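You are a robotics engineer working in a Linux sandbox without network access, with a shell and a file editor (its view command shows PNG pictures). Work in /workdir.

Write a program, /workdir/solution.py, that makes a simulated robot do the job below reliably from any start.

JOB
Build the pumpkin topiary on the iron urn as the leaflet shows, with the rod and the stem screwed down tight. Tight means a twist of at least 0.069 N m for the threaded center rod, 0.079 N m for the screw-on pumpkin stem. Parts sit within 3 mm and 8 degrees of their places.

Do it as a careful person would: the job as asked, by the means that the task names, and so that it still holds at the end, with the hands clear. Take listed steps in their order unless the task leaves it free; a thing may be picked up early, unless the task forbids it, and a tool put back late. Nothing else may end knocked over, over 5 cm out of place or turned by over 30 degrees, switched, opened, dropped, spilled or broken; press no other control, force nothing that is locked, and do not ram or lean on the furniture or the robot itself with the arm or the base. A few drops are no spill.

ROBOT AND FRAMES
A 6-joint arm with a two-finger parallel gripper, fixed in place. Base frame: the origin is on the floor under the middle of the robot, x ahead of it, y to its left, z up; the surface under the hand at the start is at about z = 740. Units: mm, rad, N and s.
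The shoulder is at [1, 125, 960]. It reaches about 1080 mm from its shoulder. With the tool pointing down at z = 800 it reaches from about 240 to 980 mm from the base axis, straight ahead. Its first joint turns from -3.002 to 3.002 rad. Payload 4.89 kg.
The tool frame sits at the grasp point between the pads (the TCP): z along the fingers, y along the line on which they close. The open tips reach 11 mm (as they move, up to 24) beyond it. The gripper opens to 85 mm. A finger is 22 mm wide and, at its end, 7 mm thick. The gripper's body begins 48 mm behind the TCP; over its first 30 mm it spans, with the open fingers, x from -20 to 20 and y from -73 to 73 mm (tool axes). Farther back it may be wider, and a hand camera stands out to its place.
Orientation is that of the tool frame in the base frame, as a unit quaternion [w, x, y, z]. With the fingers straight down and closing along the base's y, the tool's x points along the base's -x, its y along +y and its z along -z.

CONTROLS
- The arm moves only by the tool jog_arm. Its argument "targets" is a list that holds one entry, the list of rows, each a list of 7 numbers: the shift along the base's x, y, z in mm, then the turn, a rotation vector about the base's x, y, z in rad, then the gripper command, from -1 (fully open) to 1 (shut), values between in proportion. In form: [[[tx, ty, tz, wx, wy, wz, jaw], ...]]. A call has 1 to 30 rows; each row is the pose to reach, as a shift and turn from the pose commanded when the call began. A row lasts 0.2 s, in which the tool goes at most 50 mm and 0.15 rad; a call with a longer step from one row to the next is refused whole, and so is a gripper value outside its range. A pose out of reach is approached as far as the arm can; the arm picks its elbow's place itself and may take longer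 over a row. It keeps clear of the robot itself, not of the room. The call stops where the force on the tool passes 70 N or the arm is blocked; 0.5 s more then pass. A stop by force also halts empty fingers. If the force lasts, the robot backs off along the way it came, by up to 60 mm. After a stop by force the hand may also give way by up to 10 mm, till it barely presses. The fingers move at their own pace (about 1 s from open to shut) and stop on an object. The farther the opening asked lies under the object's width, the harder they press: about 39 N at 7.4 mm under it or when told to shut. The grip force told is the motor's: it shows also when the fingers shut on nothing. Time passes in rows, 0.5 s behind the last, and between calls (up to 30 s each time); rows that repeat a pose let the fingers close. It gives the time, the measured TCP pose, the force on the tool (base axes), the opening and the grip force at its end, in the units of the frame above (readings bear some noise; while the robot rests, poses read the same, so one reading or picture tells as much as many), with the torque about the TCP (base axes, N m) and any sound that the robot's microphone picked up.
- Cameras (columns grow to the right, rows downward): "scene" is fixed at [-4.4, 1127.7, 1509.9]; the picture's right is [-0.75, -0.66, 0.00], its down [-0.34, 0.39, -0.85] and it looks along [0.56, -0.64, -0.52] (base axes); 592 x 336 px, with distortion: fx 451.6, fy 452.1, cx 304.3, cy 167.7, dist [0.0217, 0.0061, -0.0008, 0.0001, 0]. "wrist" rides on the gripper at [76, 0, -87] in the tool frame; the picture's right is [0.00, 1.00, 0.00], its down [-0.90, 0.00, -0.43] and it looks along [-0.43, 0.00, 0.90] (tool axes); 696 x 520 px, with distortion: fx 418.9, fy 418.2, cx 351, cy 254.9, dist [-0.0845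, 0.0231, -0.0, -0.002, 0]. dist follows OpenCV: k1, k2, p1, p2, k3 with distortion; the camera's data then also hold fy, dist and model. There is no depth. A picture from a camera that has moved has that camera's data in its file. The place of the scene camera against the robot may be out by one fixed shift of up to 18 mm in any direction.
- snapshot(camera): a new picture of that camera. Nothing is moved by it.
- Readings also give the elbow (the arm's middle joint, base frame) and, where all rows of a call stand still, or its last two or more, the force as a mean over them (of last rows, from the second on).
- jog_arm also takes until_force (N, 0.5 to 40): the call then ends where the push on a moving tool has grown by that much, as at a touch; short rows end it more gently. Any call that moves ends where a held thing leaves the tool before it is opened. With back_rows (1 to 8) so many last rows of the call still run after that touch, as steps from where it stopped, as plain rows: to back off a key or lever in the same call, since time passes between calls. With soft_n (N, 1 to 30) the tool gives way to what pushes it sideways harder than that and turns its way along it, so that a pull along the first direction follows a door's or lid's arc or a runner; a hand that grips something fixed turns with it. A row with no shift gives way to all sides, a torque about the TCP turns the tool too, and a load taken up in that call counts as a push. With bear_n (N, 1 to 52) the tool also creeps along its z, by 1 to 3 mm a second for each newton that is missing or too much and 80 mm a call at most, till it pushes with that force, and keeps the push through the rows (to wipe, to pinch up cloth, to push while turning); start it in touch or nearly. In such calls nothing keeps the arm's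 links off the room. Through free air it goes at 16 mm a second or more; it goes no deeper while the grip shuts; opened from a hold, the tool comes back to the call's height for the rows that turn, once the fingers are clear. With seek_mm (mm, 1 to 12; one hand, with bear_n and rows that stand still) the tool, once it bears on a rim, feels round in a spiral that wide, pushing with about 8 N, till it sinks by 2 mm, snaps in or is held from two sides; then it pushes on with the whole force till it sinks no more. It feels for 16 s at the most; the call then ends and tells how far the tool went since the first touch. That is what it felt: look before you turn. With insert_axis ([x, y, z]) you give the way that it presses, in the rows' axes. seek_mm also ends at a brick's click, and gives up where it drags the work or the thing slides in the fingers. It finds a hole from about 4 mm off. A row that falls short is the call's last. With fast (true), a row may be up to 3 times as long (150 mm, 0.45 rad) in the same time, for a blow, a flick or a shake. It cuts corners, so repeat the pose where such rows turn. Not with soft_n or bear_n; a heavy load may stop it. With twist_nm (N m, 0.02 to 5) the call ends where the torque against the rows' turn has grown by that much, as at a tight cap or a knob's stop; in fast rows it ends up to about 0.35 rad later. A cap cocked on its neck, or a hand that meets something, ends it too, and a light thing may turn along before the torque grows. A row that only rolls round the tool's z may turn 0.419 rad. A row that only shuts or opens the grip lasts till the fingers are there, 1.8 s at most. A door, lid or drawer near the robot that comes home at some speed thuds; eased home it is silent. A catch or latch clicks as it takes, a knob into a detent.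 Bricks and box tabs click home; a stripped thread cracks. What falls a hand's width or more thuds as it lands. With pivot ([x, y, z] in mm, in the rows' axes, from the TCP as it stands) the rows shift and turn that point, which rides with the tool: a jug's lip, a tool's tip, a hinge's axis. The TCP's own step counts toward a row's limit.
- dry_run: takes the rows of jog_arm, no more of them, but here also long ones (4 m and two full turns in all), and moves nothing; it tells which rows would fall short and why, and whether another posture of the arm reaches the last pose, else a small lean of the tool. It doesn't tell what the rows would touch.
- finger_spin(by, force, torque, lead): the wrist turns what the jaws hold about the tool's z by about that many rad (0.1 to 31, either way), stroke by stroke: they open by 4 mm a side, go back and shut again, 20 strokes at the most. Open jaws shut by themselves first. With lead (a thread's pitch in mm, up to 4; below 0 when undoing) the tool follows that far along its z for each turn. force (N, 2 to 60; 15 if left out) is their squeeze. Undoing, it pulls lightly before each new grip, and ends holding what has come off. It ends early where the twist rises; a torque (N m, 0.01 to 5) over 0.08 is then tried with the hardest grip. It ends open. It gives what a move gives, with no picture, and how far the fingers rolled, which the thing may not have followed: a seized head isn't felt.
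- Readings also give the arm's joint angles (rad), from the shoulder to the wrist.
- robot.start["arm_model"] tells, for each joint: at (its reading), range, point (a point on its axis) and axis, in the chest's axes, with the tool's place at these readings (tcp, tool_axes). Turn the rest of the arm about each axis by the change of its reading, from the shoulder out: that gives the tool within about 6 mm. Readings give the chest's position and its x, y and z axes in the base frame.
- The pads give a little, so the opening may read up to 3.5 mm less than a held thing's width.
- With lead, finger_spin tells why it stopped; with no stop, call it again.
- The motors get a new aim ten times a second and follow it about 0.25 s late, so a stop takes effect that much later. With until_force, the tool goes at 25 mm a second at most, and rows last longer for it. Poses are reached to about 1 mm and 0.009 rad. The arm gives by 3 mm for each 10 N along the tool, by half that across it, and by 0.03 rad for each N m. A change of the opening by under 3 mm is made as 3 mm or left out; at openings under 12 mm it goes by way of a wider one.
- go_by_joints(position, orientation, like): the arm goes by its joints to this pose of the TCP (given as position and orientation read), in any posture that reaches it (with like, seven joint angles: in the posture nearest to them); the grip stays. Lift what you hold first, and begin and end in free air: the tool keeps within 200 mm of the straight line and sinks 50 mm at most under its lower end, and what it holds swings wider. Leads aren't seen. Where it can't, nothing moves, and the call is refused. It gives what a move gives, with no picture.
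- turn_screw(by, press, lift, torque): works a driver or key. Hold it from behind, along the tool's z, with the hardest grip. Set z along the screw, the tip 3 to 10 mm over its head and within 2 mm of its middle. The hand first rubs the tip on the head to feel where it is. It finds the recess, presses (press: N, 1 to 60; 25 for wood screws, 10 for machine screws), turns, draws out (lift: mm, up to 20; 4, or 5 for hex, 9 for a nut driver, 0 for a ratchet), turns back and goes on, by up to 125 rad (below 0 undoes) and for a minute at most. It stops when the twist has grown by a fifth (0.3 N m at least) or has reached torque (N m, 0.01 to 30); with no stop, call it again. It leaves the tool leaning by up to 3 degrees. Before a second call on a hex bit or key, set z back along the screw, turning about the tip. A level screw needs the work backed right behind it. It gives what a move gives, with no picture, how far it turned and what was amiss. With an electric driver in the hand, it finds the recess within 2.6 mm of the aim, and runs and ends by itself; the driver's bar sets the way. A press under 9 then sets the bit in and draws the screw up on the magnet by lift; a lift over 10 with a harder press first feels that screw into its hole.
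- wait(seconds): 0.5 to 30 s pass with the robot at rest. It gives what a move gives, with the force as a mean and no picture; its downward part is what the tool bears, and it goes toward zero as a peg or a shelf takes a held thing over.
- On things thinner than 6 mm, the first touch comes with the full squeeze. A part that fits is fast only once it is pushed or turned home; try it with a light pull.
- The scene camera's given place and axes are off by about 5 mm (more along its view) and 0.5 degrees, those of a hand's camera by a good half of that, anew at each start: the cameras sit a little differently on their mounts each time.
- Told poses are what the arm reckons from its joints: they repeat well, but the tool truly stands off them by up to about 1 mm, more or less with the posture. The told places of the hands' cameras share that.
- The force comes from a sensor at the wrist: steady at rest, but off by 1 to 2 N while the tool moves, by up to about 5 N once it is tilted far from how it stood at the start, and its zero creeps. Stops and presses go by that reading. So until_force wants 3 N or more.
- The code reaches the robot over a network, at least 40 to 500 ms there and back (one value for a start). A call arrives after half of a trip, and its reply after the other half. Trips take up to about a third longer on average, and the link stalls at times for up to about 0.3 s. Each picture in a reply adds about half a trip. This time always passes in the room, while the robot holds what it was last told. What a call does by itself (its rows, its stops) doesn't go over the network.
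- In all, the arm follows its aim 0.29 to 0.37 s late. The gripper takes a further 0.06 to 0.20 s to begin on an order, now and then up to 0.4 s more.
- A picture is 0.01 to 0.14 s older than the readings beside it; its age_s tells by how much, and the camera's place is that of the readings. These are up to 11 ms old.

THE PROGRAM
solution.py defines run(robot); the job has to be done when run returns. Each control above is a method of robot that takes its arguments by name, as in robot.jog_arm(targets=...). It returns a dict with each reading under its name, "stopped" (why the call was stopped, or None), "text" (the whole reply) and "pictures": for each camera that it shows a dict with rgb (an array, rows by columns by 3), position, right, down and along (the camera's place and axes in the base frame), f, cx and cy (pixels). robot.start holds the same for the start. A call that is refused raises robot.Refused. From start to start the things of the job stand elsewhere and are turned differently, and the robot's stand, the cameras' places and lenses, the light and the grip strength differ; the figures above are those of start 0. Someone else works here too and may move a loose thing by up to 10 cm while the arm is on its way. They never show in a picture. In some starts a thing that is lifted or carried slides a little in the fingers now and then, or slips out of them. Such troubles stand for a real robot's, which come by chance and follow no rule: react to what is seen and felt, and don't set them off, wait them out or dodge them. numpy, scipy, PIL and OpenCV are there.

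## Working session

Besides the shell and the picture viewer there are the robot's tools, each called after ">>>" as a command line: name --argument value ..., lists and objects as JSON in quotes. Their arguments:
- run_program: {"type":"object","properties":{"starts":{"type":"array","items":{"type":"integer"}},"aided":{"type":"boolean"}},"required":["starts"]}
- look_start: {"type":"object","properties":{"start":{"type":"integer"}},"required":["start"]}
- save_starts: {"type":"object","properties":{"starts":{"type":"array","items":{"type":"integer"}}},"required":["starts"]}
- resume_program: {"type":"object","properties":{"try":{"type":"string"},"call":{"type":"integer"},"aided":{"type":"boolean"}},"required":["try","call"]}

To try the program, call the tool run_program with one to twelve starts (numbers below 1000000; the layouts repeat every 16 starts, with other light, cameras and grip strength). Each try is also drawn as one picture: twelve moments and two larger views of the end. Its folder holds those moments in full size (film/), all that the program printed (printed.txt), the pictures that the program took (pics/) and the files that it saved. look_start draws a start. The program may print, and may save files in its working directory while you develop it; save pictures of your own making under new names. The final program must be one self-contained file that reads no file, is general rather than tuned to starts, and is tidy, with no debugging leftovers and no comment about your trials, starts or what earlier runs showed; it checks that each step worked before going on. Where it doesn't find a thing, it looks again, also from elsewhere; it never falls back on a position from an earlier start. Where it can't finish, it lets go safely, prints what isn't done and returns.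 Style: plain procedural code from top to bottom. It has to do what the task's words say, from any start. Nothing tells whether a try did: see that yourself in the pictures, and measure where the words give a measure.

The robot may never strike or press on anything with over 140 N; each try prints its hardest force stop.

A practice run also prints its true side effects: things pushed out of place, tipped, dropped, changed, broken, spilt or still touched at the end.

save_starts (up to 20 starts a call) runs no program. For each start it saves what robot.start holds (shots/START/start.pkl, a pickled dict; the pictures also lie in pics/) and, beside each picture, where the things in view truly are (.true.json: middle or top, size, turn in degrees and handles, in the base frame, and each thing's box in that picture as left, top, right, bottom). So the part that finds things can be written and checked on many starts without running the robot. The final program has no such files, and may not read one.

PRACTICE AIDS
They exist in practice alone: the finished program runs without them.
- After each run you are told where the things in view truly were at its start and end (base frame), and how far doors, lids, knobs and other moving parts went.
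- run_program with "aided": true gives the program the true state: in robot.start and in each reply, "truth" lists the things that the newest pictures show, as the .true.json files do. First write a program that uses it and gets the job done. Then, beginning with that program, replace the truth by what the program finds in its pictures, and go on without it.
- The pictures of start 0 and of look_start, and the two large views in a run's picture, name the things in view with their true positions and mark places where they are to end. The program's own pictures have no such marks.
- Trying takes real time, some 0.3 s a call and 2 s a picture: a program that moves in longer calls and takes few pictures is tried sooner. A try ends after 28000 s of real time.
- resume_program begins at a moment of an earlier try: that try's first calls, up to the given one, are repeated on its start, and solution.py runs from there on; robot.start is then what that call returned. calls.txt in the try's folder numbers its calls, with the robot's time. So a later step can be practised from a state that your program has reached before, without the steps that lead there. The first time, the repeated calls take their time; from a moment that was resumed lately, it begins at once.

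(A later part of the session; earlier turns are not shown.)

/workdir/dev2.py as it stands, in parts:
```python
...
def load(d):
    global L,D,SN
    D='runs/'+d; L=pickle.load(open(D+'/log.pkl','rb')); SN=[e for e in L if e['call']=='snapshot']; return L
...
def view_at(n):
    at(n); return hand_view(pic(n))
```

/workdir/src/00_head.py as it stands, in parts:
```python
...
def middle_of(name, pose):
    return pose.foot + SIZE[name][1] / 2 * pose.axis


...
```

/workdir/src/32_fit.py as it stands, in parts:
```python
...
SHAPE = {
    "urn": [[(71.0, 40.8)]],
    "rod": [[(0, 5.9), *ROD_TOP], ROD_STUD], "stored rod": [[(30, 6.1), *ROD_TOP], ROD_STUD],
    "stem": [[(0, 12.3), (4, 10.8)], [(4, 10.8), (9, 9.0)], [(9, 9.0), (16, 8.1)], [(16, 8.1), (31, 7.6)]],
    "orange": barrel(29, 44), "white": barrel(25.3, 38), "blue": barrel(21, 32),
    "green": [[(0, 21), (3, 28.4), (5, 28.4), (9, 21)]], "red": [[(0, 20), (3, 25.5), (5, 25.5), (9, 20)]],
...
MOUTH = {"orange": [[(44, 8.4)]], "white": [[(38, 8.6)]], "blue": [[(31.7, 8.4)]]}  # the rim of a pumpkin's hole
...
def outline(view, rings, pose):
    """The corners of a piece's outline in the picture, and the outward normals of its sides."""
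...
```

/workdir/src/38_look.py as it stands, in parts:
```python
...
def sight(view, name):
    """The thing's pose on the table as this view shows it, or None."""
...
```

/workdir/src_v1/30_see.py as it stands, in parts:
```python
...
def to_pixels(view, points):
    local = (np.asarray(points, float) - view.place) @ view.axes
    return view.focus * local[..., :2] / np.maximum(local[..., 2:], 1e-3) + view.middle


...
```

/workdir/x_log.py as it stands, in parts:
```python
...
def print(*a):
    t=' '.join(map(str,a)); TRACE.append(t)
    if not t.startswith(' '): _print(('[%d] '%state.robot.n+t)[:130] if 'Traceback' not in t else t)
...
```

```bash
cd /workdir && cat src/38_look.py; cat x_log.py x_drop.py dev2.py ed.py mkx.sh
```

```text
# ---------------------------------------------------------------- finding the things

# The height of a part's middle when it lies on its side, and how its top end dips.
LYING = {"stem": (10.1, 0.137), "rod": (6.0, 0.0), "orange": (29.0, 0.0), "white": (25.0, 0.0), "blue": (21.0, 0.0)}
STORED_HEIGHT = 5.0  # of the rod's foot in its holder


def place_camera(view, mount):
    """Sets the hand camera where it truly sits: mount is its offset from the TCP and its twist."""
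    view.place = view.tcp + view.told_axes @ mount[:3]
    view.axes = view.told_axes @ turn_matrix(mount[3:] / 100)
    return view


def hand_view(picture):
    """A picture of the hand camera as a view, with what the fingers hide."""
    view = make_view(picture, state.tint)
    view.tcp, R = tool_pose()
    view.told_axes = view.axes
    place_camera(view, state.mount)
    half, tip = state.reply["opening"] / 2, tip_reach(state.reply["opening"])
    pad = [(x, y, z) for x in (-11, 11) for y in (half, half + 8) for z in (tip, tip - 38)]
    links = [(x, y, z) for x in (-12, 12) for y, z in ((half + 2, tip - 25), (half + 13, tip - 23), (half + 2, -45))]
    levers = [(x, y, z) for x in (-14, 14) for y, z in ((half + 4, tip - 40), (half + 32, tip - 40), (72, -62), (half + 4, -62))]
    view.hidden = cover(view, [to_pixels(view, view.tcp + np.multiply(piece, [1, side, 1]) @ R.T)
                               for piece in (pad, links, levers) for side in (-1, 1)], 3)
    return view


def look():
    return hand_view(state.robot.snapshot(camera="wrist")["pictures"]["wrist"])


def lying_pose(name, point, heading):
    rise, dip = LYING[name]
    axis = np.cos(dip) * level(heading) - np.sin(dip) * UP
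    return pose_at(on_table(point, rise) - SIZE[name][1] / 2 * axis, axis)


def fit_on_table(view, name, guess, reach=10.0):
    return fit(view, name, guess, ALONG_TABLE, [] if is_upright(guess) else [0.4 * UP], reach)


def resting_guesses(view, name, blob):
    """The part standing at the blob, and lying there in the way that covers the blob best."""
    guesses = [pose_at(on_table(blob.point))]
    if name not in LYING:
        return guesses

    def stray(pose):
        middle = np.vstack([outline(view, rings, pose)[0] for rings in SHAPE[name]])
        moments = cv2.moments(cv2.convexHull(middle.astype(np.float32)))
        shift = np.array([moments["m10"], moments["m01"]]) / moments["m00"] - to_pixels(view, blob.point)
        return np.abs(outside(view, SHAPE[name], pose, rim + shift)).mean()

    rim = cv2.convexHull(blob.pixels.astype(np.int32))[:, 0]
    lying = [lying_pose(name, blob.point, heading) for heading in HEADINGS[::3]]
    if name in MOUTH:  # both ends are alike: call the nearer one the top
        lying = [pose for pose in lying if pose.axis @ (view.place - blob.point) >= 0]
    best = min(lying, key=stray)
    return guesses + [best]


def is_free_table(point):
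    edges = state.table_edges
    return (edges[:, :2] @ point[:2] + edges[:, 2]).max() < 20 and (state.leaflet is None or leaflet_gap(point) > 5)


def sight_stored_rod(view):
    """The rod's pose in its holder as this view shows it, or None."""
    holder = sight(view, "holder") or state.things.get("holder")
    if holder is None:
        return None
    starts = [holder.foot + STORED_HEIGHT * UP + shift for shift in (np.zeros(3), *(7 * CIRCLE[::12]))]
    pose = max((fit(view, "stored rod", pose_at(foot), ALONG_TABLE, reach=6) for foot in starts), key=lambda p: p.match)
    return pose if pose.match > 0.75 and pose.seen > 0.7 else None


def sight_lying_rod(view):
    """The rod's pose on its side as this view shows it, or None: a bar less green than the table, thin at one end."""
    mm = (view.place[2] - TABLE_Z) / view.focus
    if "holder" in state.things:
        view = without(view, [silhouette(view, "rod", state.things["holder"], 4 / mm)])
    plain = ~view.hidden & (view.light > -1.7) & (np.abs(view.red - view.blue) < 0.3)
    plain = cv2.erode(plain.view(np.uint8), disc(2)) > 0
    steel = cv2.morphologyEx(cv2.GaussianBlur(view.red + view.blue, (0, 0), 1), cv2.MORPH_TOPHAT, disc(min(12 / mm, 45)))
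    count, labels, stats, _ = cv2.connectedComponentsWithStats(((steel > 0.1) & plain).view(np.uint8))
    steps, best, least_miss = np.arange(-170.0, 171), None, 0.035
    for label in 1 + np.flatnonzero(stats[1:, cv2.CC_STAT_AREA] * mm ** 2 > 350):
        points = to_level(view, np.argwhere(labels == label)[:, ::-1], TABLE_Z + LYING["rod"][0])
        found = cv2.fitLine(points[:, :2].astype(np.float32), cv2.DIST_WELSCH, 5, 0.01, 0.01)[:, 0]
        base = on_table(found[2:], LYING["rod"][0])
        for axis in np.array([[*found[:2], 0], [*-found[:2], 0]]):
            strip = base + steps[:, None, None] * axis + np.arange(-12, 13)[:, None] * np.cross(UP, axis)
            values = sample(np.where(plain, steel, np.nan), to_pixels(view, strip), np.nan)
            profile = values[:, 8:17].mean(1) - np.fmin(values[:, :3].mean(1), values[:, -3:].mean(1))
            at, profile = steps[np.isfinite(profile)], profile[np.isfinite(profile)]
            if (profile > 0.06).sum() < 70 or not is_free_table(base):
                continue
            profile = np.clip(profile / np.median(profile[profile > 0.06]), 0, 1)
            shapes = np.interp(at - steps[:, None], [-1, 2, 128, 131, 139, 141], [0, 1, 1, 0.45, 0.45, 0])
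            misses = ((profile - shapes) ** 2).mean(1)
            foot = steps[np.argmin(misses)]
            if misses.min() < least_miss and max(foot - at[0], at[-1] - foot - SIZE["rod"][1]) > 3:
                best, least_miss = pose_at(base + foot * axis, axis), misses.min()
    return best


def is_overturned(view, name, pose):
    """Whether a collar lies upside down: its hole has a countersink, with a sharp rim, on the underside only."""
    shifts = np.arange(-2, 2.1, 0.25)
    middles = pose.foot + [(x, y, SIZE[name][1]) for x in shifts for y in shifts]
    light = np.log(view.rgb.max(-1) + 5)
    rings = [sample(light, to_pixels(view, middles[:, None] + radius * CIRCLE)) for radius in (7.2, 7.9, 8.7, 9.5)]
    inner, rim, outer = np.diff(rings, axis=0)
    sharpness = np.percentile(rim - np.maximum(np.maximum(inner, outer), 0), 60, axis=1).max()
    return unit(view.place - pose.foot)[2] > 0.8 and sharpness > 0.055


def sight(view, name):
    """The thing's pose on the table as this view shows it, or None."""
    if name in state.handled and "urn" in state.things:  # it may have fallen next to something of its colour
        bowl = cover(view, [outline(view, [(35, 25), (70, 47), (77, 47)], state.things["urn"])[0]])
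        others = [other for other in PARTS if other != name and other in state.things]
        view = without(view, [bowl] + [silhouette(view, other, state.things[other], 1) for other in others])
    if name == "rod":
        return sight_stored_rod(view) or (sight_lying_rod(view) if name in state.handled else None)
    found = [blob for blob in blobs(view, name) if is_free_table(on_table(blob.point, 5))][:3]
    if name == "holder":
        return next((pose_at(on_table(blob.point)) for blob in found if blob.size > 0.65 and blob.around > 0.45), None)
    poses = [fit_on_table(view, name, guess) for blob in found for guess in resting_guesses(view, name, blob)]
    clear = [pose for pose in poses if pose.match > (0.72 if name == "stem" else 0.62) and pose.seen > 0.6]
    rough = [pose for pose in poses if pose.match > 0.35 and pose.seen > 0.35 and may_lean(name, pose)]
    return max(clear or rough, key=lambda pose: pose.match + 0.1 * (is_upright(pose) and name in MOUTH), default=None)


def seat_of(name):
    return state.things["urn"].foot + SEAT_HEIGHT[name] * UP


def note(name, pose):
    """Notes where a thing is; what is mounted goes with the urn, and the holder with the rod."""
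    state.things[name] = pose
    if name == "urn":
        state.things.update({part: pose_at(seat_of(part)) for part in state.mounted})
    if name == "rod" and is_upright(pose) and name not in state.mounted:
        state.things["holder"] = pose_at(on_table(pose.foot))


def loose_things():
    busy = state.mounted + ([state.held.name] if state.held else [])
    return [name for name in ("urn", "holder", *PARTS) if name not in busy]


def note_things(view):
    """Notes the loose things that the view shows for the first time, or in a new place."""
    for name in loose_things():
        pose, known = sight(view, name), state.things.get(name)
        if pose and (known is None or np.linalg.norm(middle_of(name, pose) - middle_of(name, known)) > 15):
            note(name, pose)


def shown(view):
    """The cells of the table that the view shows well."""
    blocked = view.hidden.copy()
    for name, thing in state.things.items():
        if name in ("urn", "holder") or name in state.mounted:
            radius, height = SIZE[name]
            blocked |= cover(view, [outline(view, [(0, radius), (height, radius)], thing)[0]])
    free = cv2.erode((~blocked).view(np.uint8), disc(14), borderValue=0)
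    sights = GRID - view.place
    return (sample(free, to_pixels(view, GRID)) > 0.5) & (unit(sights)[..., 2] < -0.6) & (sights @ view.axes[:, 2] > 0)


def scene_hints():
    """Where the fixed camera sees the things, roughly."""
    view = make_view(state.robot.snapshot(camera="scene")["pictures"]["scene"])
    note_table(view)
    found = {name: [blob.point for blob in blobs(view, name) if is_free_table(on_table(blob.point, 5))] for name in LOOKS}
    return {name: on_table(points[0]) for name, points in found.items() if points}


def search(names, near):
    """Looks over the table, outward from near, until these things and the leaflet are found."""
    unseen = np.ones(GRID.shape[:2], bool)
    in_reach = np.linalg.norm(GRID[..., :2] - state.arm.base[:2], axis=-1) < 1150
    for _ in range(24):
        missing = [name for name in names if name not in state.things]
        if not missing and state.leaflet is not None:
            return
        edges = state.table_edges
        table = in_reach & ((GRID[..., :2] @ edges[:, :2].T + edges[:, 2]).max(-1) < -10)
        if state.leaflet is not None:
            table &= leaflet_gap(GRID + 5 * UP) > 0
        if (unseen & table).sum() < 100:
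            unseen[:] = True
        distance = np.linalg.norm(GRID - near, axis=-1)
        worth = cv2.blur((unseen & table) * np.exp(-distance / 200), (41, 41))
        point = GRID[np.unravel_index(np.argmax(worth), worth.shape)]
        unseen &= np.linalg.norm(GRID - point, axis=-1) > 70
        pose = viewpoint(point, 450)
        if pose is None:
            continue
        travel(*pose)
        view = look()
        if not state.held:
            state.tint = view.tint
            note_table(view)
            state.leaflet = state.leaflet or find_leaflet()
        note_things(view)
        unseen &= ~shown(view)
    missing = [NAME[name] for name in names if name not in state.things] + ["leaflet"] * (state.leaflet is None)
    if missing:
        raise Setback("not found: " + ", ".join(missing))


def survey():
    """Maps the table and finds the leaflet and all things."""
    hints = scene_hints()
    middle = np.median(list(hints.values()), 0) if hints else on_table(tool_pose()[0])
    search(list(SIZE), middle)


def calibrate():
    """Finds how the hand camera sits on its mount, from views of the moss from all sides."""
    def misses(values, views):
        moss = pose_at(values[6:])
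        return [outside(place_camera(view, values[:6]), SHAPE["urn"], moss, view.edges) for view in views]

    for _ in range(3):
        views = []
        for turn, tilt, distance in ((60, 0, 180), (180, 0, 300), (180, 0, 180), (300, 0, 180), (300, 42, 200), (200, 30, 320)):
            moss = seat_of("rod")
            heading = heading_of(moss - state.arm.base) + np.radians(turn)
            pose = viewpoint(moss, distance, heading, np.radians(tilt), np.radians(29))
            if pose is None:
                continue
            travel(*pose)
            view = look()
            urn = fit_on_table(view, "urn", state.things["urn"])
            if urn.match < 0.6:
                find_urn(view)
                break
            view.edges = urn.edges
            views.append(view)
        else:
            start = np.concatenate([state.mount, state.things["urn"].foot])
            likely = np.array([4, 4, 4, 0.7, 0.7, 0.7, 10, 10, 0.3])
            values = least_squares(lambda x: np.concatenate([*misses(x, views), 3 * (x - start) / likely]),
                                   start, loss="soft_l1", f_scale=0.7).x
            if len(views) > 3 and max(np.median(np.abs(miss)) for miss in misses(values, views)) < 1.0:
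                state.mount = values[:6]
                note("urn", pose_at(on_table(values[6:])))
                return
    raise Setback("the hand camera's views don't agree")


def find_urn(view):
    """Measures the urn's place anew, looks for it if it has gone, and tells how far it has moved."""
    before = state.things["urn"]
    in_front = [silhouette(view, name, state.things[name], 2) for name in state.mounted]
    if state.held:
        in_front.append(silhouette(view, state.held.name, held_pose(), 5))
    urn = fit_on_table(without(view, in_front), "urn", before, 6)
    if urn.seen < 0.3:
        return 0.0
    if urn.match < 0.55:
        for name in ("urn", *state.mounted):
            del state.things[name]
        note_things(view)
        search(["urn"], before.foot)
        return np.inf
    moved = np.linalg.norm(urn.foot - before.foot)
    note("urn", urn if moved > 2.5 else pose_at((urn.foot + before.foot) / 2))
    return moved


def look_at_urn(heading=None, tilt=np.radians(20)):
    """A view of the urn from above, past what the hand holds, once the urn stands still in it."""
    for _ in range(4):
        pose = viewpoint(seat_of("rod"), 330 if state.mounted else 290, heading, tilt, np.radians(9))
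        if pose is None:
            raise Setback("no view of the urn")
        travel(*pose)
        view = look()
        if find_urn(view) < 8:
            return view
    raise Setback("the urn keeps moving")




# ================= development only
import pickle, traceback
LOG=[]
TRACE=[]
_print=print
def print(*a):
    t=' '.join(map(str,a)); TRACE.append(t)
    if not t.startswith(' '): _print(('[%d] '%state.robot.n+t)[:130] if 'Traceback' not in t else t)
KEY={'urn':'cast','holder':'holder','rod':'threaded','orange':'orange','green':'green','white':'white','red':'red leaf','blue':'blue','stem':'stem'}
np.set_printoptions(precision=2,suppress=True,linewidth=200)
class Spy:
    def __init__(s,r): s.r=r; s.start=r.start; s.Refused=r.Refused; s.n=0; s.truth=None
    def __getattr__(s,name):
        f=getattr(s.r,name)
        def g(**k):
            r=f(**k); s.n+=1; s.truth=r.get('truth')
            e={a:b for a,b in r.items() if a not in('pictures','text')}; e['call']=name; e['n']=s.n; e['opts']={a:b for a,b in k.items() if a!='targets'}
            if name=='snapshot':
                e['pic']={c:{a:b for a,b in p.items() if a!='rgb'} for c,p in r['pictures'].items()}
                e['state']=pickle.dumps({a:b for a,b in vars(state).items() if a not in('robot','table_map','paper_map','reply')})
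                e['reply']={a:b for a,b in state.reply.items() if a not in('pictures','text','truth')}
                e['stack']=[x.name for x in traceback.extract_stack()[-5:-1]]
            elif r.get('stopped'): print('      [%d] t%.0f'%(s.n,r['t']),r['stopped'].replace('the force on the tool changed by as much as was asked','TOUCH').split(';')[0][:110],r['position'],'F',r['contact_force'],'T',r['ft_torque'][2])
            if r.get('sound') or 'sound' in r.get('text',''): print('      [%d] SOUND'%s.n,[l for l in r['text'].split('\n') if 'sound' in l])
            LOG.append(e); return r
        return g
def tru(name):
    for t in state.robot.truth or []:
        if KEY[name] in t['name']: return t
def vs(name,pose):
    t=tru(name)
    return '' if not t or pose is None else 'err %s tilt %s'%(middle_of(name,pose)-t['centre'],t['tilt'])
def wrap(fname,post):
    f=globals()[fname]
    def g(*a,**k):
        try: r=f(*a,**k)
        except Exception as e:
            print('  [%d] %s raised %r'%(state.robot.n,fname,e)); raise
        print('  [%d] t%.0f %s'%(state.robot.n,state.reply['t'],fname),str(post(r,*a)).replace('np.float64','').replace('array','')); return r
    globals()[fname]=g
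def hd(R): return 'None' if R is None else 'h%.0f t%.0f'%(np.degrees(heading_of(np.cross(R[:,1],-UP))),np.degrees(np.arctan2(R[2,0],-R[2,2])))
wrap('survey',lambda r:{n:p.foot.round().tolist() for n,p in state.things.items()}|{'leaflet':state.leaflet})
wrap('search',lambda r,names,near:(names,near))
wrap('calibrate',lambda r:(state.mount,state.things['urn'].foot,vs('urn',state.things['urn'])))
wrap('take',lambda r,n,R:(n,r,hd(R),state.reply['opening'],state.held and (state.held.foot,state.held.axis)))
wrap('check_hold',lambda r,v:(round(r,1),state.held.foot-state.held.taken.foot,state.held.axis,vs(state.held.name,held_pose())))
wrap('find_urn',lambda r,v:(round(r,1),state.things['urn'].foot,vs('urn',state.things['urn'])))
wrap('sight_again',lambda r,n:(n,r and (middle_of(n,r),r.axis,getattr(r,'match',None),vs(n,r))))
wrap('pull_clear',lambda r,n:n)
wrap('put_down',lambda r:hd(tool_pose()[1]))
wrap('carry_over',lambda r,n:(n,hd(r)))
wrap('choose_stroke',lambda r,n,p:np.degrees(r))
wrap('creep',lambda r,n,ax,room,rest:(round(state.turned,2),rest,r))
wrap('mount',lambda r,n:(n,getattr(state,'turned',0),'=========='))
_rel=release
def release():
    if state.held and 'urn' in state.things: print('     foot over seat',held_pose().foot-seat_of(state.held.name))
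    _rel()
_run=run
def run(robot):
    try: _run(Spy(robot))
    except Exception: print(traceback.format_exc())
    finally: pickle.dump(LOG,open('log.pkl','wb')); open('trace.txt','w').write('\n'.join(TRACE)+'\n')

# dev: inject drops
_rng=np.random.default_rng(); _plan={'left':None,'done':set()}
_nh=note_held
def note_held(name,pose):
    _nh(name,pose); _plan['left']=None
    if name not in _plan['done'] and _rng.random()<0.75: _plan['left']=int(_rng.choice([2,3,3,4,6,8,10,13,16]))
    _plan['done'].add(name)
_send=send
def send(rows,**o):
    if state.held and _plan['left'] is not None and not o:
        k=_plan['left']
        if k<=len(rows):
            _plan['left']=None
            jaw=float(np.clip(1-2*(GRIP[state.held.name][0]+25)/85.2,-1,1))
            t=[[*map(float,s),*map(float,w),jaw if i>=k-3 else 1.0] for i,(s,w) in enumerate(rows[:k])]
            state.robot.jog_arm(targets=[t+t[-1:]]); state.reply=state.robot.jog_arm(targets=[[[0,0,0,0,0,0,1.0]]])
            print('  DROP',state.held.name,k,state.reply['position'],tru(state.held.name)); return 'dropped'
        _plan['left']-=len(rows)
    return _send(rows,**o)
_st=screw_tight
def screw_tight(name):
    if name=='rod': _st(name)
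import sys,pickle,glob,time,json
exec(''.join(open(f).read() for f in sorted(glob.glob('src/*.py'))))
from mont import mont
from PIL import Image
np.set_printoptions(precision=2,suppress=True,linewidth=200)
NS=SimpleNamespace
src=open('dev.py').read(); exec(src[src.index('KEY='):src.index('state.table_edges=')]); exec(src[src.rindex('def draw'):])
def load(d):
    global L,D,SN
    D='runs/'+d; L=pickle.load(open(D+'/log.pkl','rb')); SN=[e for e in L if e['call']=='snapshot']; return L
def at(n):
    """state as at the last snapshot up to call n, readings of call n"""
    e=[e for e in SN if e['n']<=n][-1]; state.handled=set(); vars(state).update(pickle.loads(e["state"]))
    r=[x for x in L if x['n']<=n and 'position' in x]; state.reply=r[-1] if r else e['reply']; return e
def pic(n):
    e=L[n-1]; (c,p),=e['pic'].items(); f=sorted(glob.glob(D+'/pics/*.png'))
    f=[x for x in f if not x.split('/')[-1].startswith('000')]
    return dict(p,rgb=np.array(Image.open(f[SN.index(e)-len(SN)]).convert('RGB')))
def view_at(n):
    at(n); return hand_view(pic(n))
def sub(f,a,b):
    f='src/'+f if not f.startswith('x_') else f
    s=open(f).read(); assert s.count(a)==1,(f,a,s.count(a)); open(f,'w').write(s.replace(a,b))
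def repl(f,name,new):
    """replace top-level def name by new text"""
    import re
    f='src/'+f; s=open(f).read()
    m=re.search(r'^def %s\(.*?(?=^\S|\Z)'%name,s[:],re.S|re.M)
    i=s.index('def %s('%name) if s.startswith('def %s('%name) else s.index('\ndef %s('%name)+1
    m=re.search(r'\n\n\n(?=\S)',s[i:]); j=i+m.start() if m else len(s.rstrip('\n'))
    open(f,'w').write(s[:i]+new.strip('\n')+s[j:] if new.strip() else s[:i]+s[j:].lstrip('\n'))
#!/bin/bash
# mkx.sh run call body.py : solution that restores the program's state as of that call, then runs body(robot)
cd /workdir; cat src/*.py x_log.py > solution.py
python3 - "$1" "$2" >> solution.py <<'P'
import sys,pickle,base64
L=pickle.load(open('runs/%s/log.pkl'%sys.argv[1],'rb')); n=int(sys.argv[2])
e=[e for e in L if e['call']=='snapshot' and e['n']<=n][-1]
print('SAVED=%r'%base64.b64encode(e['state']))
print('''
def _run(robot):
    import base64
    state.handled=set(); vars(state).update(pickle.loads(base64.b64decode(SAVED)))
    state.random=np.random.default_rng(0); state.robot=robot; state.reply=robot.wait(seconds=0.5)
    state.table_map, state.paper_map = np.zeros((2, *GRID.shape[:2]), bool)
    state.table_map=(GRID[...,:2]@state.table_edges[:,:2].T+state.table_edges[:,2]).max(-1)<0
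    body(robot)
''')
P
cat $3 >> solution.py; python3 -c "import solution"
```

```bash
cd /workdir && for s in 32 36; do echo == $s; grep -n -m1 -A28 "DROP rod" runs/030_start$s/trace.txt | cut -c1-220; done; echo; grep -A12 "DROP orange" runs/030_start36/trace.txt | cut -c1-250
```

```text
== 32
5:  DROP rod 2 [739.2, 191.3, 899.7] {'name': 'threaded center rod', 'centre': [739.0, 191.0, 815.0], 'size': [12.0, 12.0, 141.0], 'yaw': -96.0, 'tilt': 0, 'foot_top_z': [745.0, 886.0]}
6-  [30] take raised Setback('the center rod did not come up')
7-  [30] mount raised Setback('the center rod did not come up')
8-setback: the center rod did not come up
9-  [34] t56 find_urn ((0.8), ([655.35, 388.97, 740.  ]), 'err [ 0.35 -0.03  0.  ] tilt 0')
10-  [34] check_hold raised Setback('the center rod is not between the pads')
11-  [34] carry_over raised Setback('the center rod is not between the pads')
12-  [34] mount raised Setback('the center rod is not between the pads')
13-setback: the center rod is not between the pads
14-  [38] t60 find_urn ((0.4), ([655.32, 389.19, 740.  ]), 'err [0.32 0.19 0.  ] tilt 0')
15-  [38] check_hold raised Setback('the center rod is not between the pads')
16-  [38] carry_over raised Setback('the center rod is not between the pads')
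17-  [38] mount raised Setback('the center rod is not between the pads')
18-setback: the center rod is not between the pads
19-  [42] t65 find_urn ((0.4), ([655.4 , 389.35, 740.  ]), 'err [0.4  0.35 0.  ] tilt 0')
20-  [42] check_hold raised Setback('the center rod is not between the pads')
21-  [42] carry_over raised Setback('the center rod is not between the pads')
22-  [42] mount raised Setback('the center rod is not between the pads')
23-setback: the center rod is not between the pads
24-     foot over seat [-177.56  161.11  -77.41]
25-  [49] t82 put_down h165 t57
26-  [52] t85 sight_again ('rod', (([497.8 , 545.61, 746.  ]), ([ 0.97, -0.26,  0.  ]), None, 'err [-1.2   0.61  0.  ] tilt 90'))
27-  [52] t85 take ('rod', False, 'h165 t41', 34.0, None)
28-  [55] t88 sight_again ('rod', (([497.64, 545.21, 746.  ]), ([ 0.96, -0.27,  0.  ]), None, 'err [-1.36  0.21  0.  ] tilt 90'))
29-  [59] t97 take ('rod', True, 'h165 t46', 12.0, (([62.74, -0.  , 94.84]), ([-0.7 ,  0.  , -0.72])))
30-  [62] t103 find_urn ((0.8), ([655.04, 389.13, 740.  ]), 'err [0.04 0.13 0.  ] tilt 0')
31-  [62] t103 check_hold ((3.0), ([-2.06, -0.52,  2.1 ]), ([-0.7 ,  0.01, -0.71]), 'err [-2.22  1.34 -2.77] tilt 27')
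32-  [64] t105 check_hold ((1.5), ([-1.9 , -0.55,  0.56]), ([-0.69,  0.01, -0.72]), 'err [-0.57  0.22 -0.54] tilt 1')
33-  [66] t108 check_hold ((4.6), ([ 1.93, -0.7 , -1.98]), ([-0.72,  0.01, -0.7 ]), 'err [ 0.9  -0.52 -1.88] tilt 0')
== 36
5:  DROP rod 2 [752.4, 132.3, 900.5] {'name': 'threaded center rod', 'centre': [752.0, 132.0, 815.0], 'size': [12.0, 12.0, 141.0], 'yaw': -110.0, 'tilt': 0, 'foot_top_z': [745.0, 886.0]}
6-  [27] take raised Setback('the center rod did not come up')
7-  [27] mount raised Setback('the center rod did not come up')
8-setback: the center rod did not come up
9-  [31] t51 find_urn ((0.6), ([524.62, 262.8 , 740.  ]), 'err [0.62 0.8  0.  ] tilt 0')
10-  [31] check_hold raised Setback('the center rod is not between the pads')
11-  [31] carry_over raised Setback('the center rod is not between the pads')
12-  [31] mount raised Setback('the center rod is not between the pads')
13-setback: the center rod is not between the pads
14-  [35] t56 find_urn ((0.4), ([524.76, 262.96, 740.  ]), 'err [0.76 0.96 0.  ] tilt 0')
15-  [35] check_hold raised Setback('the center rod is not between the pads')
16-  [35] carry_over raised Setback('the center rod is not between the pads')
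17-  [35] mount raised Setback('the center rod is not between the pads')
18-setback: the center rod is not between the pads
19-  [39] t60 find_urn ((0.2), ([524.69, 263.04, 740.  ]), 'err [0.69 1.04 0.  ] tilt 0')
20-  [39] check_hold raised Setback('the center rod is not between the pads')
21-  [39] carry_over raised Setback('the center rod is not between the pads')
22-  [39] mount raised Setback('the center rod is not between the pads')
23-setback: the center rod is not between the pads
24-     foot over seat [-109.33   79.56  -78.05]
25-  [47] t80 put_down h105 t-57
26-  [51] t88 sight_again ('rod', (([410.48, 362.02, 746.  ]), ([-0.26,  0.96,  0.  ]), None, 'err [ 1.48 -1.98  0.  ] tilt 90'))
27-  [51] t88 take ('rod', False, 'h-75 t50', 34.0, None)
28-  [54] t91 sight_again ('rod', (([410.01, 362.5 , 746.  ]), ([-0.27,  0.96,  0.  ]), None, 'err [ 1.01 -1.5   0.  ] tilt 90'))
29-  [58] t100 take ('rod', True, 'h-75 t50', 12.0, (([57.36,  0.  , 99.08]), ([-0.64, -0.  , -0.77])))
30-  [61] t107 find_urn ((0.8), ([524.62, 262.63, 740.  ]), 'err [0.62 0.63 0.  ] tilt 0')
31-  [61] t107 check_hold ((2.6), ([-2.21,  1.  , -0.84]), ([-0.66, -0.01, -0.75]), 'err [ 0.29 -2.16 -1.04] tilt 22')
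32-  [63] t109 check_hold ((0.2), ([-2.15,  0.96, -0.68]), ([-0.65, -0.01, -0.76]), 'err [ 0.51 -1.63 -0.09] tilt 1')
33-  [64] t111 carry_over ('rod', 'h105 t-40')

  DROP orange 9 [524.0, 422.5, 986.3] {'name': 'large orange stacking pumpkin', 'centre': [-8995.0, 8480.0, -60008.0], 'size': [58.0, 58.0, 44.0], 'yaw': -157.0, 'tilt': 111, 'foot_top_z': [-60051.0, -59965.0]}
  [147] carry_over raised Setback('stopped on the way (dropped)')
  [147] mount raised Setback('stopped on the way (dropped)')
setback: stopped on the way (dropped)
     foot over seat [ -1.9  166.72 149.41]
  [152] t351 find_urn ((0.5), ([524.45, 262.98, 740.  ]), 'err [0.45 0.98 0.  ] tilt 0')
  [204] search raised Setback('not found: orange pumpkin')
  [204] mount raised Setback('not found: orange pumpkin')
setback: not found: orange pumpkin
  [209] t423 find_urn ((0.5), ([524.68, 263.12, 740.  ]), 'err [0.68 1.12 0.  ] tilt 0')
  [263] search raised Setback('not found: orange pumpkin')
  [263] mount raised Setback('not found: orange pumpkin')
setback: not found: orange pumpkin
```

```bash
cd /workdir && grep -A60 "DROP white" runs/030_start40/trace.txt | cut -c1-220; cat t5.py; cat t_sum.py
```

```text
  DROP white 4 [663.0, 175.8, 948.3] {'name': 'medium white stacking pumpkin', 'centre': [810.0, 107.0, 765.0], 'size': [50.0, 50.0, 38.0], 'yaw': 100.0, 'tilt': 90, 'foot_top_z': [732.0, 799.0]}
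  [192] carry_over raised Setback('stopped on the way (dropped)')
  [192] mount raised Setback('stopped on the way (dropped)')
setback: stopped on the way (dropped)
     foot over seat [ 122.17 -125.89   57.34]
  [197] t418 find_urn ((0.1), ([540.2 , 303.16, 740.  ]), 'err [ 0.2  -0.84  0.  ] tilt 0')
  [200] t423 search (['white'], ([803.92, 102.36, 740.  ]))
  [204] t431 sight_again ('white', (([811.  , 107.31, 765.  ]), ([-0.99,  0.14,  0.  ]), (0.6447368421052632), 'err [1.   0.31 0.  ] tilt 90'))
  [204] t431 take ('white', False, 'h-171 t-42', 71.6, None)
  [210] t441 search (['white'], ([829.82, 104.69, 740.  ]))
  [210] t441 sight_again ('white', None)
  [210] t441 take ('white', False, 'h172 t-42', 71.6, None)
  [214] t448 sight_again ('white', (([811.33, 107.29, 765.  ]), ([-0.97,  0.26,  0.  ]), (0.6266666666666667), 'err [1.33 0.29 0.  ] tilt 90'))
  [214] t448 take ('white', False, 'h-171 t-42', 71.6, None)
  [220] t458 search (['white'], ([829.68, 102.37, 740.  ]))
  [220] t458 sight_again ('white', None)
  [220] t458 take ('white', False, 'h165 t-42', 71.6, None)
  [224] t465 sight_again ('white', (([811.05, 107.25, 765.  ]), ([-0.98,  0.21,  0.  ]), (0.6423748211731044), 'err [1.05 0.25 0.  ] tilt 90'))
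  [224] t465 take ('white', False, 'h-171 t-42', 71.6, None)
  [230] t474 search (['white'], ([829.63, 103.27, 740.  ]))
  [230] t474 sight_again ('white', None)
  [230] t474 take ('white', False, 'h168 t-42', 71.6, None)
  [234] t482 sight_again ('white', (([811.31, 107.34, 765.  ]), ([-0.96,  0.28,  0.  ]), (0.6222595986544485), 'err [1.31 0.34 0.  ] tilt 90'))
  [234] t482 take ('white', False, 'h-171 t-42', 71.6, None)
  [237] t485 sight_again ('white', (([811.26, 106.62, 765.  ]), ([-0.99, -0.16,  0.  ]), (0.96), 'err [ 1.26 -0.38  0.  ] tilt 90'))
  [237] t485 take ('white', False, 'h163 t-42', 71.6, None)
  [237] mount raised Setback('the white pumpkin could not be taken')
setback: the white pumpkin could not be taken
  [243] t494 sight_again ('white', (([811.44, 107.27, 765.  ]), ([-0.97,  0.26,  0.  ]), (0.6231401288030202), 'err [1.44 0.27 0.  ] tilt 90'))
  [243] t494 take ('white', False, 'h-171 t-42', 72.4, None)
  [249] t503 search (['white'], ([829.8 , 102.37, 740.  ]))
  [249] t503 sight_again ('white', None)
  [249] t503 take ('white', False, 'h165 t-42', 72.4, None)
  [256] t516 search (['white'], ([827.68, 110.81, 740.  ]))
  [256] t516 sight_again ('white', None)
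  [256] t516 take ('white', False, 'h-171 t-42', 72.4, None)
  [260] t524 sight_again ('white', (([811.46, 107.46, 765.  ]), ([-0.96,  0.27,  0.  ]), (0.6204577968526467), 'err [1.46 0.46 0.  ] tilt 90'))
  [260] t524 take ('white', False, 'h-171 t-42', 72.4, None)
  [263] t527 sight_again ('white', (([811.62, 106.78, 765.  ]), ([-0.89,  0.45,  0.  ]), (0.6291402953586498), 'err [ 1.62 -0.22  0.  ] tilt 90'))
  [267] t535 take ('white', True, 'h164 t-42', 52.4, (([-14.58,   0.  ,  20.35]), ([ 0.74,  0.  , -0.67])))
  [269] t538 find_urn ((0.5), ([540.04, 302.98, 740.  ]), 'err [ 0.04 -1.02  0.  ] tilt 0')
  [269] check_hold raised Setback('the white pumpkin sits askew in the fingers')
  [269] carry_over raised Setback('the white pumpkin sits askew in the fingers')
  [269] mount raised Setback('the white pumpkin sits askew in the fingers')
setback: the white pumpkin sits askew in the fingers
  [273] t543 find_urn ((0.2), ([540.03, 302.87, 740.  ]), 'err [ 0.03 -1.13  0.  ] tilt 0')
  [273] check_hold raised Setback('the white pumpkin sits askew in the fingers')
  [273] carry_over raised Setback('the white pumpkin sits askew in the fingers')
  [273] mount raised Setback('the white pumpkin sits askew in the fingers')
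setback: the white pumpkin sits askew in the fingers
      [278] t554 stopped in row 9: TOUCH [629.0, 171.1, 769.3] F [-3.1, 0.4, -1.4] T -0.13
     foot over seat [  85.11 -127.98 -120.14]
  [280] t557 put_down h135 t48
  [283] t559 sight_again ('white', (([635.69, 184.61, 759.  ]), ([0., 0., 1.]), (0.9761904761904762), 'err [-0.31  0.61  0.  ] tilt 0'))
  [283] t559 take ('white', False, 'h140 t41', 71.6, None)
  [286] t562 sight_again ('white', (([635.87, 184.87, 759.  ]), ([0., 0., 1.]), (0.976063829787234), 'err [-0.13  0.87  0.  ] tilt 0'))
  [290] t570 take ('white', True, 'h135 t41', 49.6, (([-13.17,  -0.  ,  22.49]), ([ 0.66, -0.  , -0.75])))
  [292] t572 find_urn ((0.3), ([540.15, 302.94, 740.  ]), 'err [ 0.15 -1.06  0.  ] tilt 0')
  [292] t572 check_hold ((1.2), ([-0.78,  0.06,  0.9 ]), ([ 0.66,  0.  , -0.75]), 'err [ 0.24  0.27 -0.68] tilt 11')
  [294] t574 check_hold ((0.1), ([-0.7 ,  0.03,  0.9 ]), ([ 0.66,  0.  , -0.75]), 'err [-0.09  0.31 -0.85] tilt 0')
  [295] t576 carry_over ('white', 'h150 t41')
import pickle,glob
for d in sorted(glob.glob('runs/0*')):
    try: L=pickle.load(open(d+'/log.pkl','rb'))
    except: continue
    if not isinstance(L,list) or not L or not isinstance(L[0],dict): continue
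    t0=None; prev=85
    for e in L:
        if 'opening' not in e: continue
        if e['finger_force']>15 and e['opening']>8 and prev>e['opening']+5: t0=e['t']; w=e['opening']; p0=e['position']
        if 'left the tool' in (e.get('stopped') or '') or (t0 and e['opening']<3 and prev>8 and e['t']-t0<40 and abs(prev-w)<4):
            print(d[5:],e['n'],'w',w,'dt %.1f'%(e['t']-t0),p0,e['position'],(e.get('stopped') or '')[:30])
        prev=e['opening']
import sys,pickle,glob,re,numpy as np
Z={'orange':834,'green':860,'white':884,'red leaf':907,'blue':928,'stem':960,'threaded':882}
for d in sorted(glob.glob('runs/%s_*'%sys.argv[1]),key=lambda s:int(s.split('start')[1])):
    L=pickle.load(open(d+'/log.pkl','rb')); tr=open(d+'/trace.txt').read()
    T={}
    for e in L:
        for t in e.get('truth') or []: T[t['name']]=t
    u=[t for n,t in T.items() if 'urn' in n]
    s=''
    if u:
        u=u[0]
        for k,z in Z.items():
            t=[t for n,t in T.items() if k in n][0]; off=np.linalg.norm(np.subtract(t['centre'],[*u['centre'][:2],z]))
            if off>2.3 or t['tilt']>3: s+=' %s:off%.0f,tilt%d'%(k,off,t['tilt'])
    cr=[float(x) for x in re.findall(r'creep \(.*\(([-\d.e]+)\)\)',tr)]
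    tu=re.findall(r"mount \('(?:rod|stem)', \(([\d.]+)",tr)
    print(d[5:],'t%.0f'%max(e.get('t',0) for e in L),'touch',tr.count('TOUCH'),'turned',['%.1f'%float(x) for x in tu],'creep',' '.join('%.2f'%c for c in cr if c>0.04),'| free',sum(c<=0.04 for c in cr),'putdown',tr.count('put_down h'),s)
```

```bash
cd /workdir && python3 t5.py | grep -v "^030" | cut -c1-150; grep -h "DROP" runs/030_*/trace.txt | sed -E "s/\{'name.*'centre': (\[[^]]*\]).*'tilt': ([0-9]+).*/\1 tilt \2/" | cut -c1-100
```

```text
019_start3 215 w 16.7 dt 2.8 [549.3, 162.1, 766.6] [551.8, 197.2, 846.8] stopped in row 3: the held thi
019_start6 289 w 16.8 dt 2.8 [817.1, 206.3, 766.8] [816.7, 211.1, 847.5] stopped in row 3: the held thi
021_start10 119 w 57.2 dt 2.3 [739.6, 651.7, 765.7] [739.8, 651.3, 825.7] stopped in row 4: the held thi
021_start11 148 w 49.2 dt 1.6 [685.4, 204.7, 765.0] [685.2, 205.1, 825.0] stopped in row 4: the held thi
021_start11 236 w 16.8 dt 4.9 [852.0, 257.2, 767.2] [679.2, 264.4, 875.8] stopped in row 13: the held th
021_start7 27 w 11.9 dt 1.2 [803.5, 190.5, 859.7] [803.0, 190.4, 919.9] stopped in row 4: the held thi
027_start10 32 w 57.6 dt 2.0 [574.8, 568.8, 765.2] [574.8, 569.0, 825.8] stopped in row 4: the held thi
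029_start17 149 w 49.2 dt 1.3 [804.6, 269.9, 765.3] [804.5, 269.9, 825.1] stopped in row 4: the held thi
  DROP rod 2 [739.2, 191.3, 899.7] [739.0, 191.0, 815.0] tilt 0
  DROP red 4 [818.1, 492.6, 824.1] [815.0, 497.0, 744.0] tilt 0
  DROP blue 4 [673.5, 604.1, 910.8] [767.0, 767.0, 756.0] tilt 0
  DROP stem 2 [590.0, 250.6, 843.1] [552.0, 273.0, 756.0] tilt 0
  DROP rod 3 [720.0, 287.3, 920.3] [720.0, 287.0, 815.0] tilt 0
  DROP orange 9 [752.8, 463.9, 986.5] [817.0, 323.0, 770.0] tilt 61
  DROP white 3 [804.5, 269.3, 825.3] [809.0, 268.0, 759.0] tilt 0
  DROP red 4 [562.9, 311.8, 824.1] [566.0, 309.0, 744.0] tilt 0
  DROP blue 5 [629.5, 526.1, 1011.1] [835.0, 248.0, 761.0] tilt 90
  DROP stem 9 [574.3, 433.4, 863.3] [608.0, 452.0, 756.0] tilt 0
  DROP rod 2 [671.8, -465.8, 900.1] [673.0, -466.0, 815.0] tilt 0
  DROP orange 2 [918.7, -158.2, 806.2] [922.0, -162.0, 762.0] tilt 0
  DROP green 3 [496.0, -519.5, 823.6] [494.0, -523.0, 744.0] tilt 0
  DROP red 5 [718.6, -315.9, 1010.2] None
  DROP blue 2 [720.4, -199.6, 877.3] [838.0, -142.0, 756.0] tilt 0
  DROP stem 9 [611.9, -420.7, 929.8] [578.0, -553.0, 756.0] tilt 0
  DROP rod 4 [608.1, 383.7, 972.5] [620.0, 403.0, 746.0] tilt 90
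  DROP green 2 [629.3, 219.4, 885.0] [640.0, 191.0, 744.0] tilt 0
  DROP white 6 [557.7, 300.6, 1006.6] [495.0, 204.0, 765.0] tilt 90
  DROP red 2 [830.8, 616.1, 804.7] [833.0, 620.0, 744.0] tilt 0
  DROP blue 3 [674.1, 394.6, 825.9] [673.0, 387.0, 756.0] tilt 0
  DROP stem 4 [564.5, 207.8, 859.6] [544.0, 169.0, 750.0] tilt 98
  DROP rod 2 [752.4, 132.3, 900.5] [752.0, 132.0, 815.0] tilt 0
  DROP orange 9 [524.0, 422.5, 986.3] [-8995.0, 8480.0, -60008.0] tilt 111
  DROP rod 2 [866.9, 173.4, 900.4] [868.0, 174.0, 815.0] tilt 0
  DROP orange 2 [713.6, 524.0, 805.5] [714.0, 528.0, 762.0] tilt 0
  DROP green 1 [819.3, 345.6, 879.5] [823.0, 343.0, 861.0] tilt 0
  DROP white 2 [726.4, 139.3, 856.9] None
  DROP red 12 [714.3, 433.8, 1006.5] [701.0, 415.0, 744.0] tilt 0
  DROP blue 2 [750.7, 360.6, 1009.8] [583.0, 392.0, 756.0] tilt 0
  DROP orange 6 [745.8, 346.2, 935.3] [704.0, 497.0, 762.0] tilt 0
  DROP green 4 [716.0, 311.6, 932.4] [668.0, 348.0, 744.0] tilt 0
  DROP white 12 [745.9, 350.6, 973.6] [736.0, 231.0, 759.0] tilt 0
  DROP red 9 [794.3, 237.5, 978.1] [829.0, 280.0, 744.0] tilt 0
  DROP rod 3 [799.4, 388.0, 920.9] [799.0, 388.0, 815.0] tilt 0
  DROP orange 3 [855.3, 660.4, 825.4] [855.0, 662.0, 762.0] tilt 0
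  DROP green 5 [543.5, 299.2, 1011.0] [540.0, 304.0, 860.0] tilt 0
  DROP white 4 [663.0, 175.8, 948.3] [810.0, 107.0, 765.0] tilt 90
  DROP red 4 [748.6, 602.8, 824.4] [751.0, 609.0, 744.0] tilt 0
  DROP blue 3 [571.5, 427.7, 825.7] [566.0, 428.0, 756.0] tilt 0
  DROP stem 6 [836.3, 306.5, 842.6] [874.0, 291.0, 750.0] tilt 98
```

```bash
cd /workdir && cat mont.py; sed -n '/def draw/,$p' dev.py; cat > /tmp/a.py <<'E'
exec(open('dev2.py').read())
load('030_start40')
ims=[]
for n in (199,204,208,237,263):
    e=[e for e in SN if e['n']<=n][-1]; n=e['n']
    v=view_at(n); p=sight(v,'white')
    print(n,p and (middle_of('white',p),p.axis,p.match,p.seen))
    im=v.rgb.clip(0,255).astype(np.uint8).copy()
    c=to_pixels(v,np.array([811,107,765.])).astype(int)
    if p:
        for r in SHAPE['white']+MOUTH['white']: cv2.polylines(im,[outline(v,r,p)[0].round().astype(np.int32)],True,(255,0,0),1)
    im=cv2.copyMakeBorder(im,150,150,150,150,0)
    ims.append(cv2.resize(im[c[1]+150-110:c[1]+150+110,c[0]+150-110:c[0]+150+110],(330,330)))
Image.fromarray(np.hstack(ims)).save('v/a.png')
E
python3 /tmp/a.py
```

```text
import sys,cv2,numpy as np,glob
def mont(out,files,cols=2,scale=1.0,rot=False,crop=None,gain=1.0):
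    ims=[]
    for f in files:
        a=cv2.imread(f) if isinstance(f,str) else f
        if crop: a=a[crop[1]:crop[3],crop[0]:crop[2]]
        if rot: a=a[::-1,::-1]
        a=np.clip(a.astype(float)*gain,0,255).astype(np.uint8)
        a=cv2.resize(a,None,fx=scale,fy=scale,interpolation=cv2.INTER_CUBIC if scale>1 else cv2.INTER_AREA)
        if isinstance(f,str): cv2.putText(a,f.split('/')[-1][:-4],(3,14),0,0.45,(0,255,255),1)
        ims.append(a)
    h=max(i.shape[0] for i in ims);w=max(i.shape[1] for i in ims)
    ims=[cv2.copyMakeBorder(i,0,h-i.shape[0],0,w-i.shape[1],0) for i in ims]
    while len(ims)%cols: ims.append(np.zeros_like(ims[0]))
    cv2.imwrite(out,np.vstack([np.hstack(ims[i:i+cols]) for i in range(0,len(ims),cols)]))
def draw(view,name,pose,scale=2,size=130,gain=1.4):
    im=cv2.resize(np.clip(view.rgb[...,::-1]*gain,0,255).astype(np.uint8),None,fx=scale,fy=scale,interpolation=cv2.INTER_CUBIC)
    for rings in SHAPE[name]+MOUTH.get(name,[]):
        c=outline(view,rings,pose)[0]; cv2.polylines(im,[(((c+.5)*scale-.5)*16).round().astype(np.int32)],True,(255,255,0),1,cv2.LINE_AA,4)
    for e in getattr(pose,'edges',[]):
        for u in e: cv2.circle(im,tuple(((u+.5)*scale-.5).round().astype(int)),1,(255,0,255),-1)
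    u=(to_pixels(view,pose.foot+pose.axis*(71 if name=='urn' else SIZE[name][1]/2))*scale).astype(int); s=int(size*scale)
    im=cv2.copyMakeBorder(im,s,s,s,s,0); u=np.clip(u,0,np.array(im.shape[1::-1])-2*s); return im[u[1]:u[1]+2*s,u[0]:u[0]+2*s]
state.table_edges=np.array([[1.,0,-3000]]); state.leaflet=None
def old_view(l,X,tint):
    state.reply=l[2]; state.mount=X[:6]; state.tint=tint; return hand_view(l[1])
def draw(view,name,pose,scale=2,size=130,gain=1.4):
    rgb=np.clip(view.rgb[...,::-1]*gain,0,255); rgb[view.hidden]=rgb[view.hidden]*0.7+[70,0,0]
    im=cv2.resize(rgb.astype(np.uint8),None,fx=scale,fy=scale,interpolation=cv2.INTER_CUBIC)
    if pose is None: return cv2.resize(im,(int(2*size*scale),)*2,interpolation=cv2.INTER_AREA)
    for rings in SHAPE.get(name,[[(35,5)]])+MOUTH.get(name,[]):
        c=outline(view,rings,pose)[0]; cv2.polylines(im,[(((c+.5)*scale-.5)*16).round().astype(np.int32)],True,(255,255,0),1,cv2.LINE_AA,4)
    for u in getattr(pose,'edges',[]): cv2.circle(im,tuple(((u+.5)*scale-.5).round().astype(int)),1,(255,0,255),-1)
    u=(to_pixels(view,pose.foot+pose.axis*(71 if name=='urn' else 90 if 'rod' in name else SIZE[name][1]/2))*scale).astype(int); s=int(size*scale)
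    im=cv2.copyMakeBorder(im,s,s,s,s,0); u=np.clip(u,0,np.array(im.shape[1::-1])-2*s); return im[u[1]:u[1]+2*s,u[0]:u[0]+2*s]
198 None
204 (array([811.  , 107.31, 765.  ]), array([-0.99,  0.14,  0.  ]), np.float64(0.6447368421052632), np.float64(1.0))
207 None
237 (array([811.26, 106.62, 765.  ]), array([-0.99, -0.16,  0.  ]), np.float64(0.96), np.float64(1.0))
263 (array([811.62, 106.78, 765.  ]), array([-0.89,  0.45,  0.  ]), np.float64(0.6291402953586498), np.float64(1.0))
```

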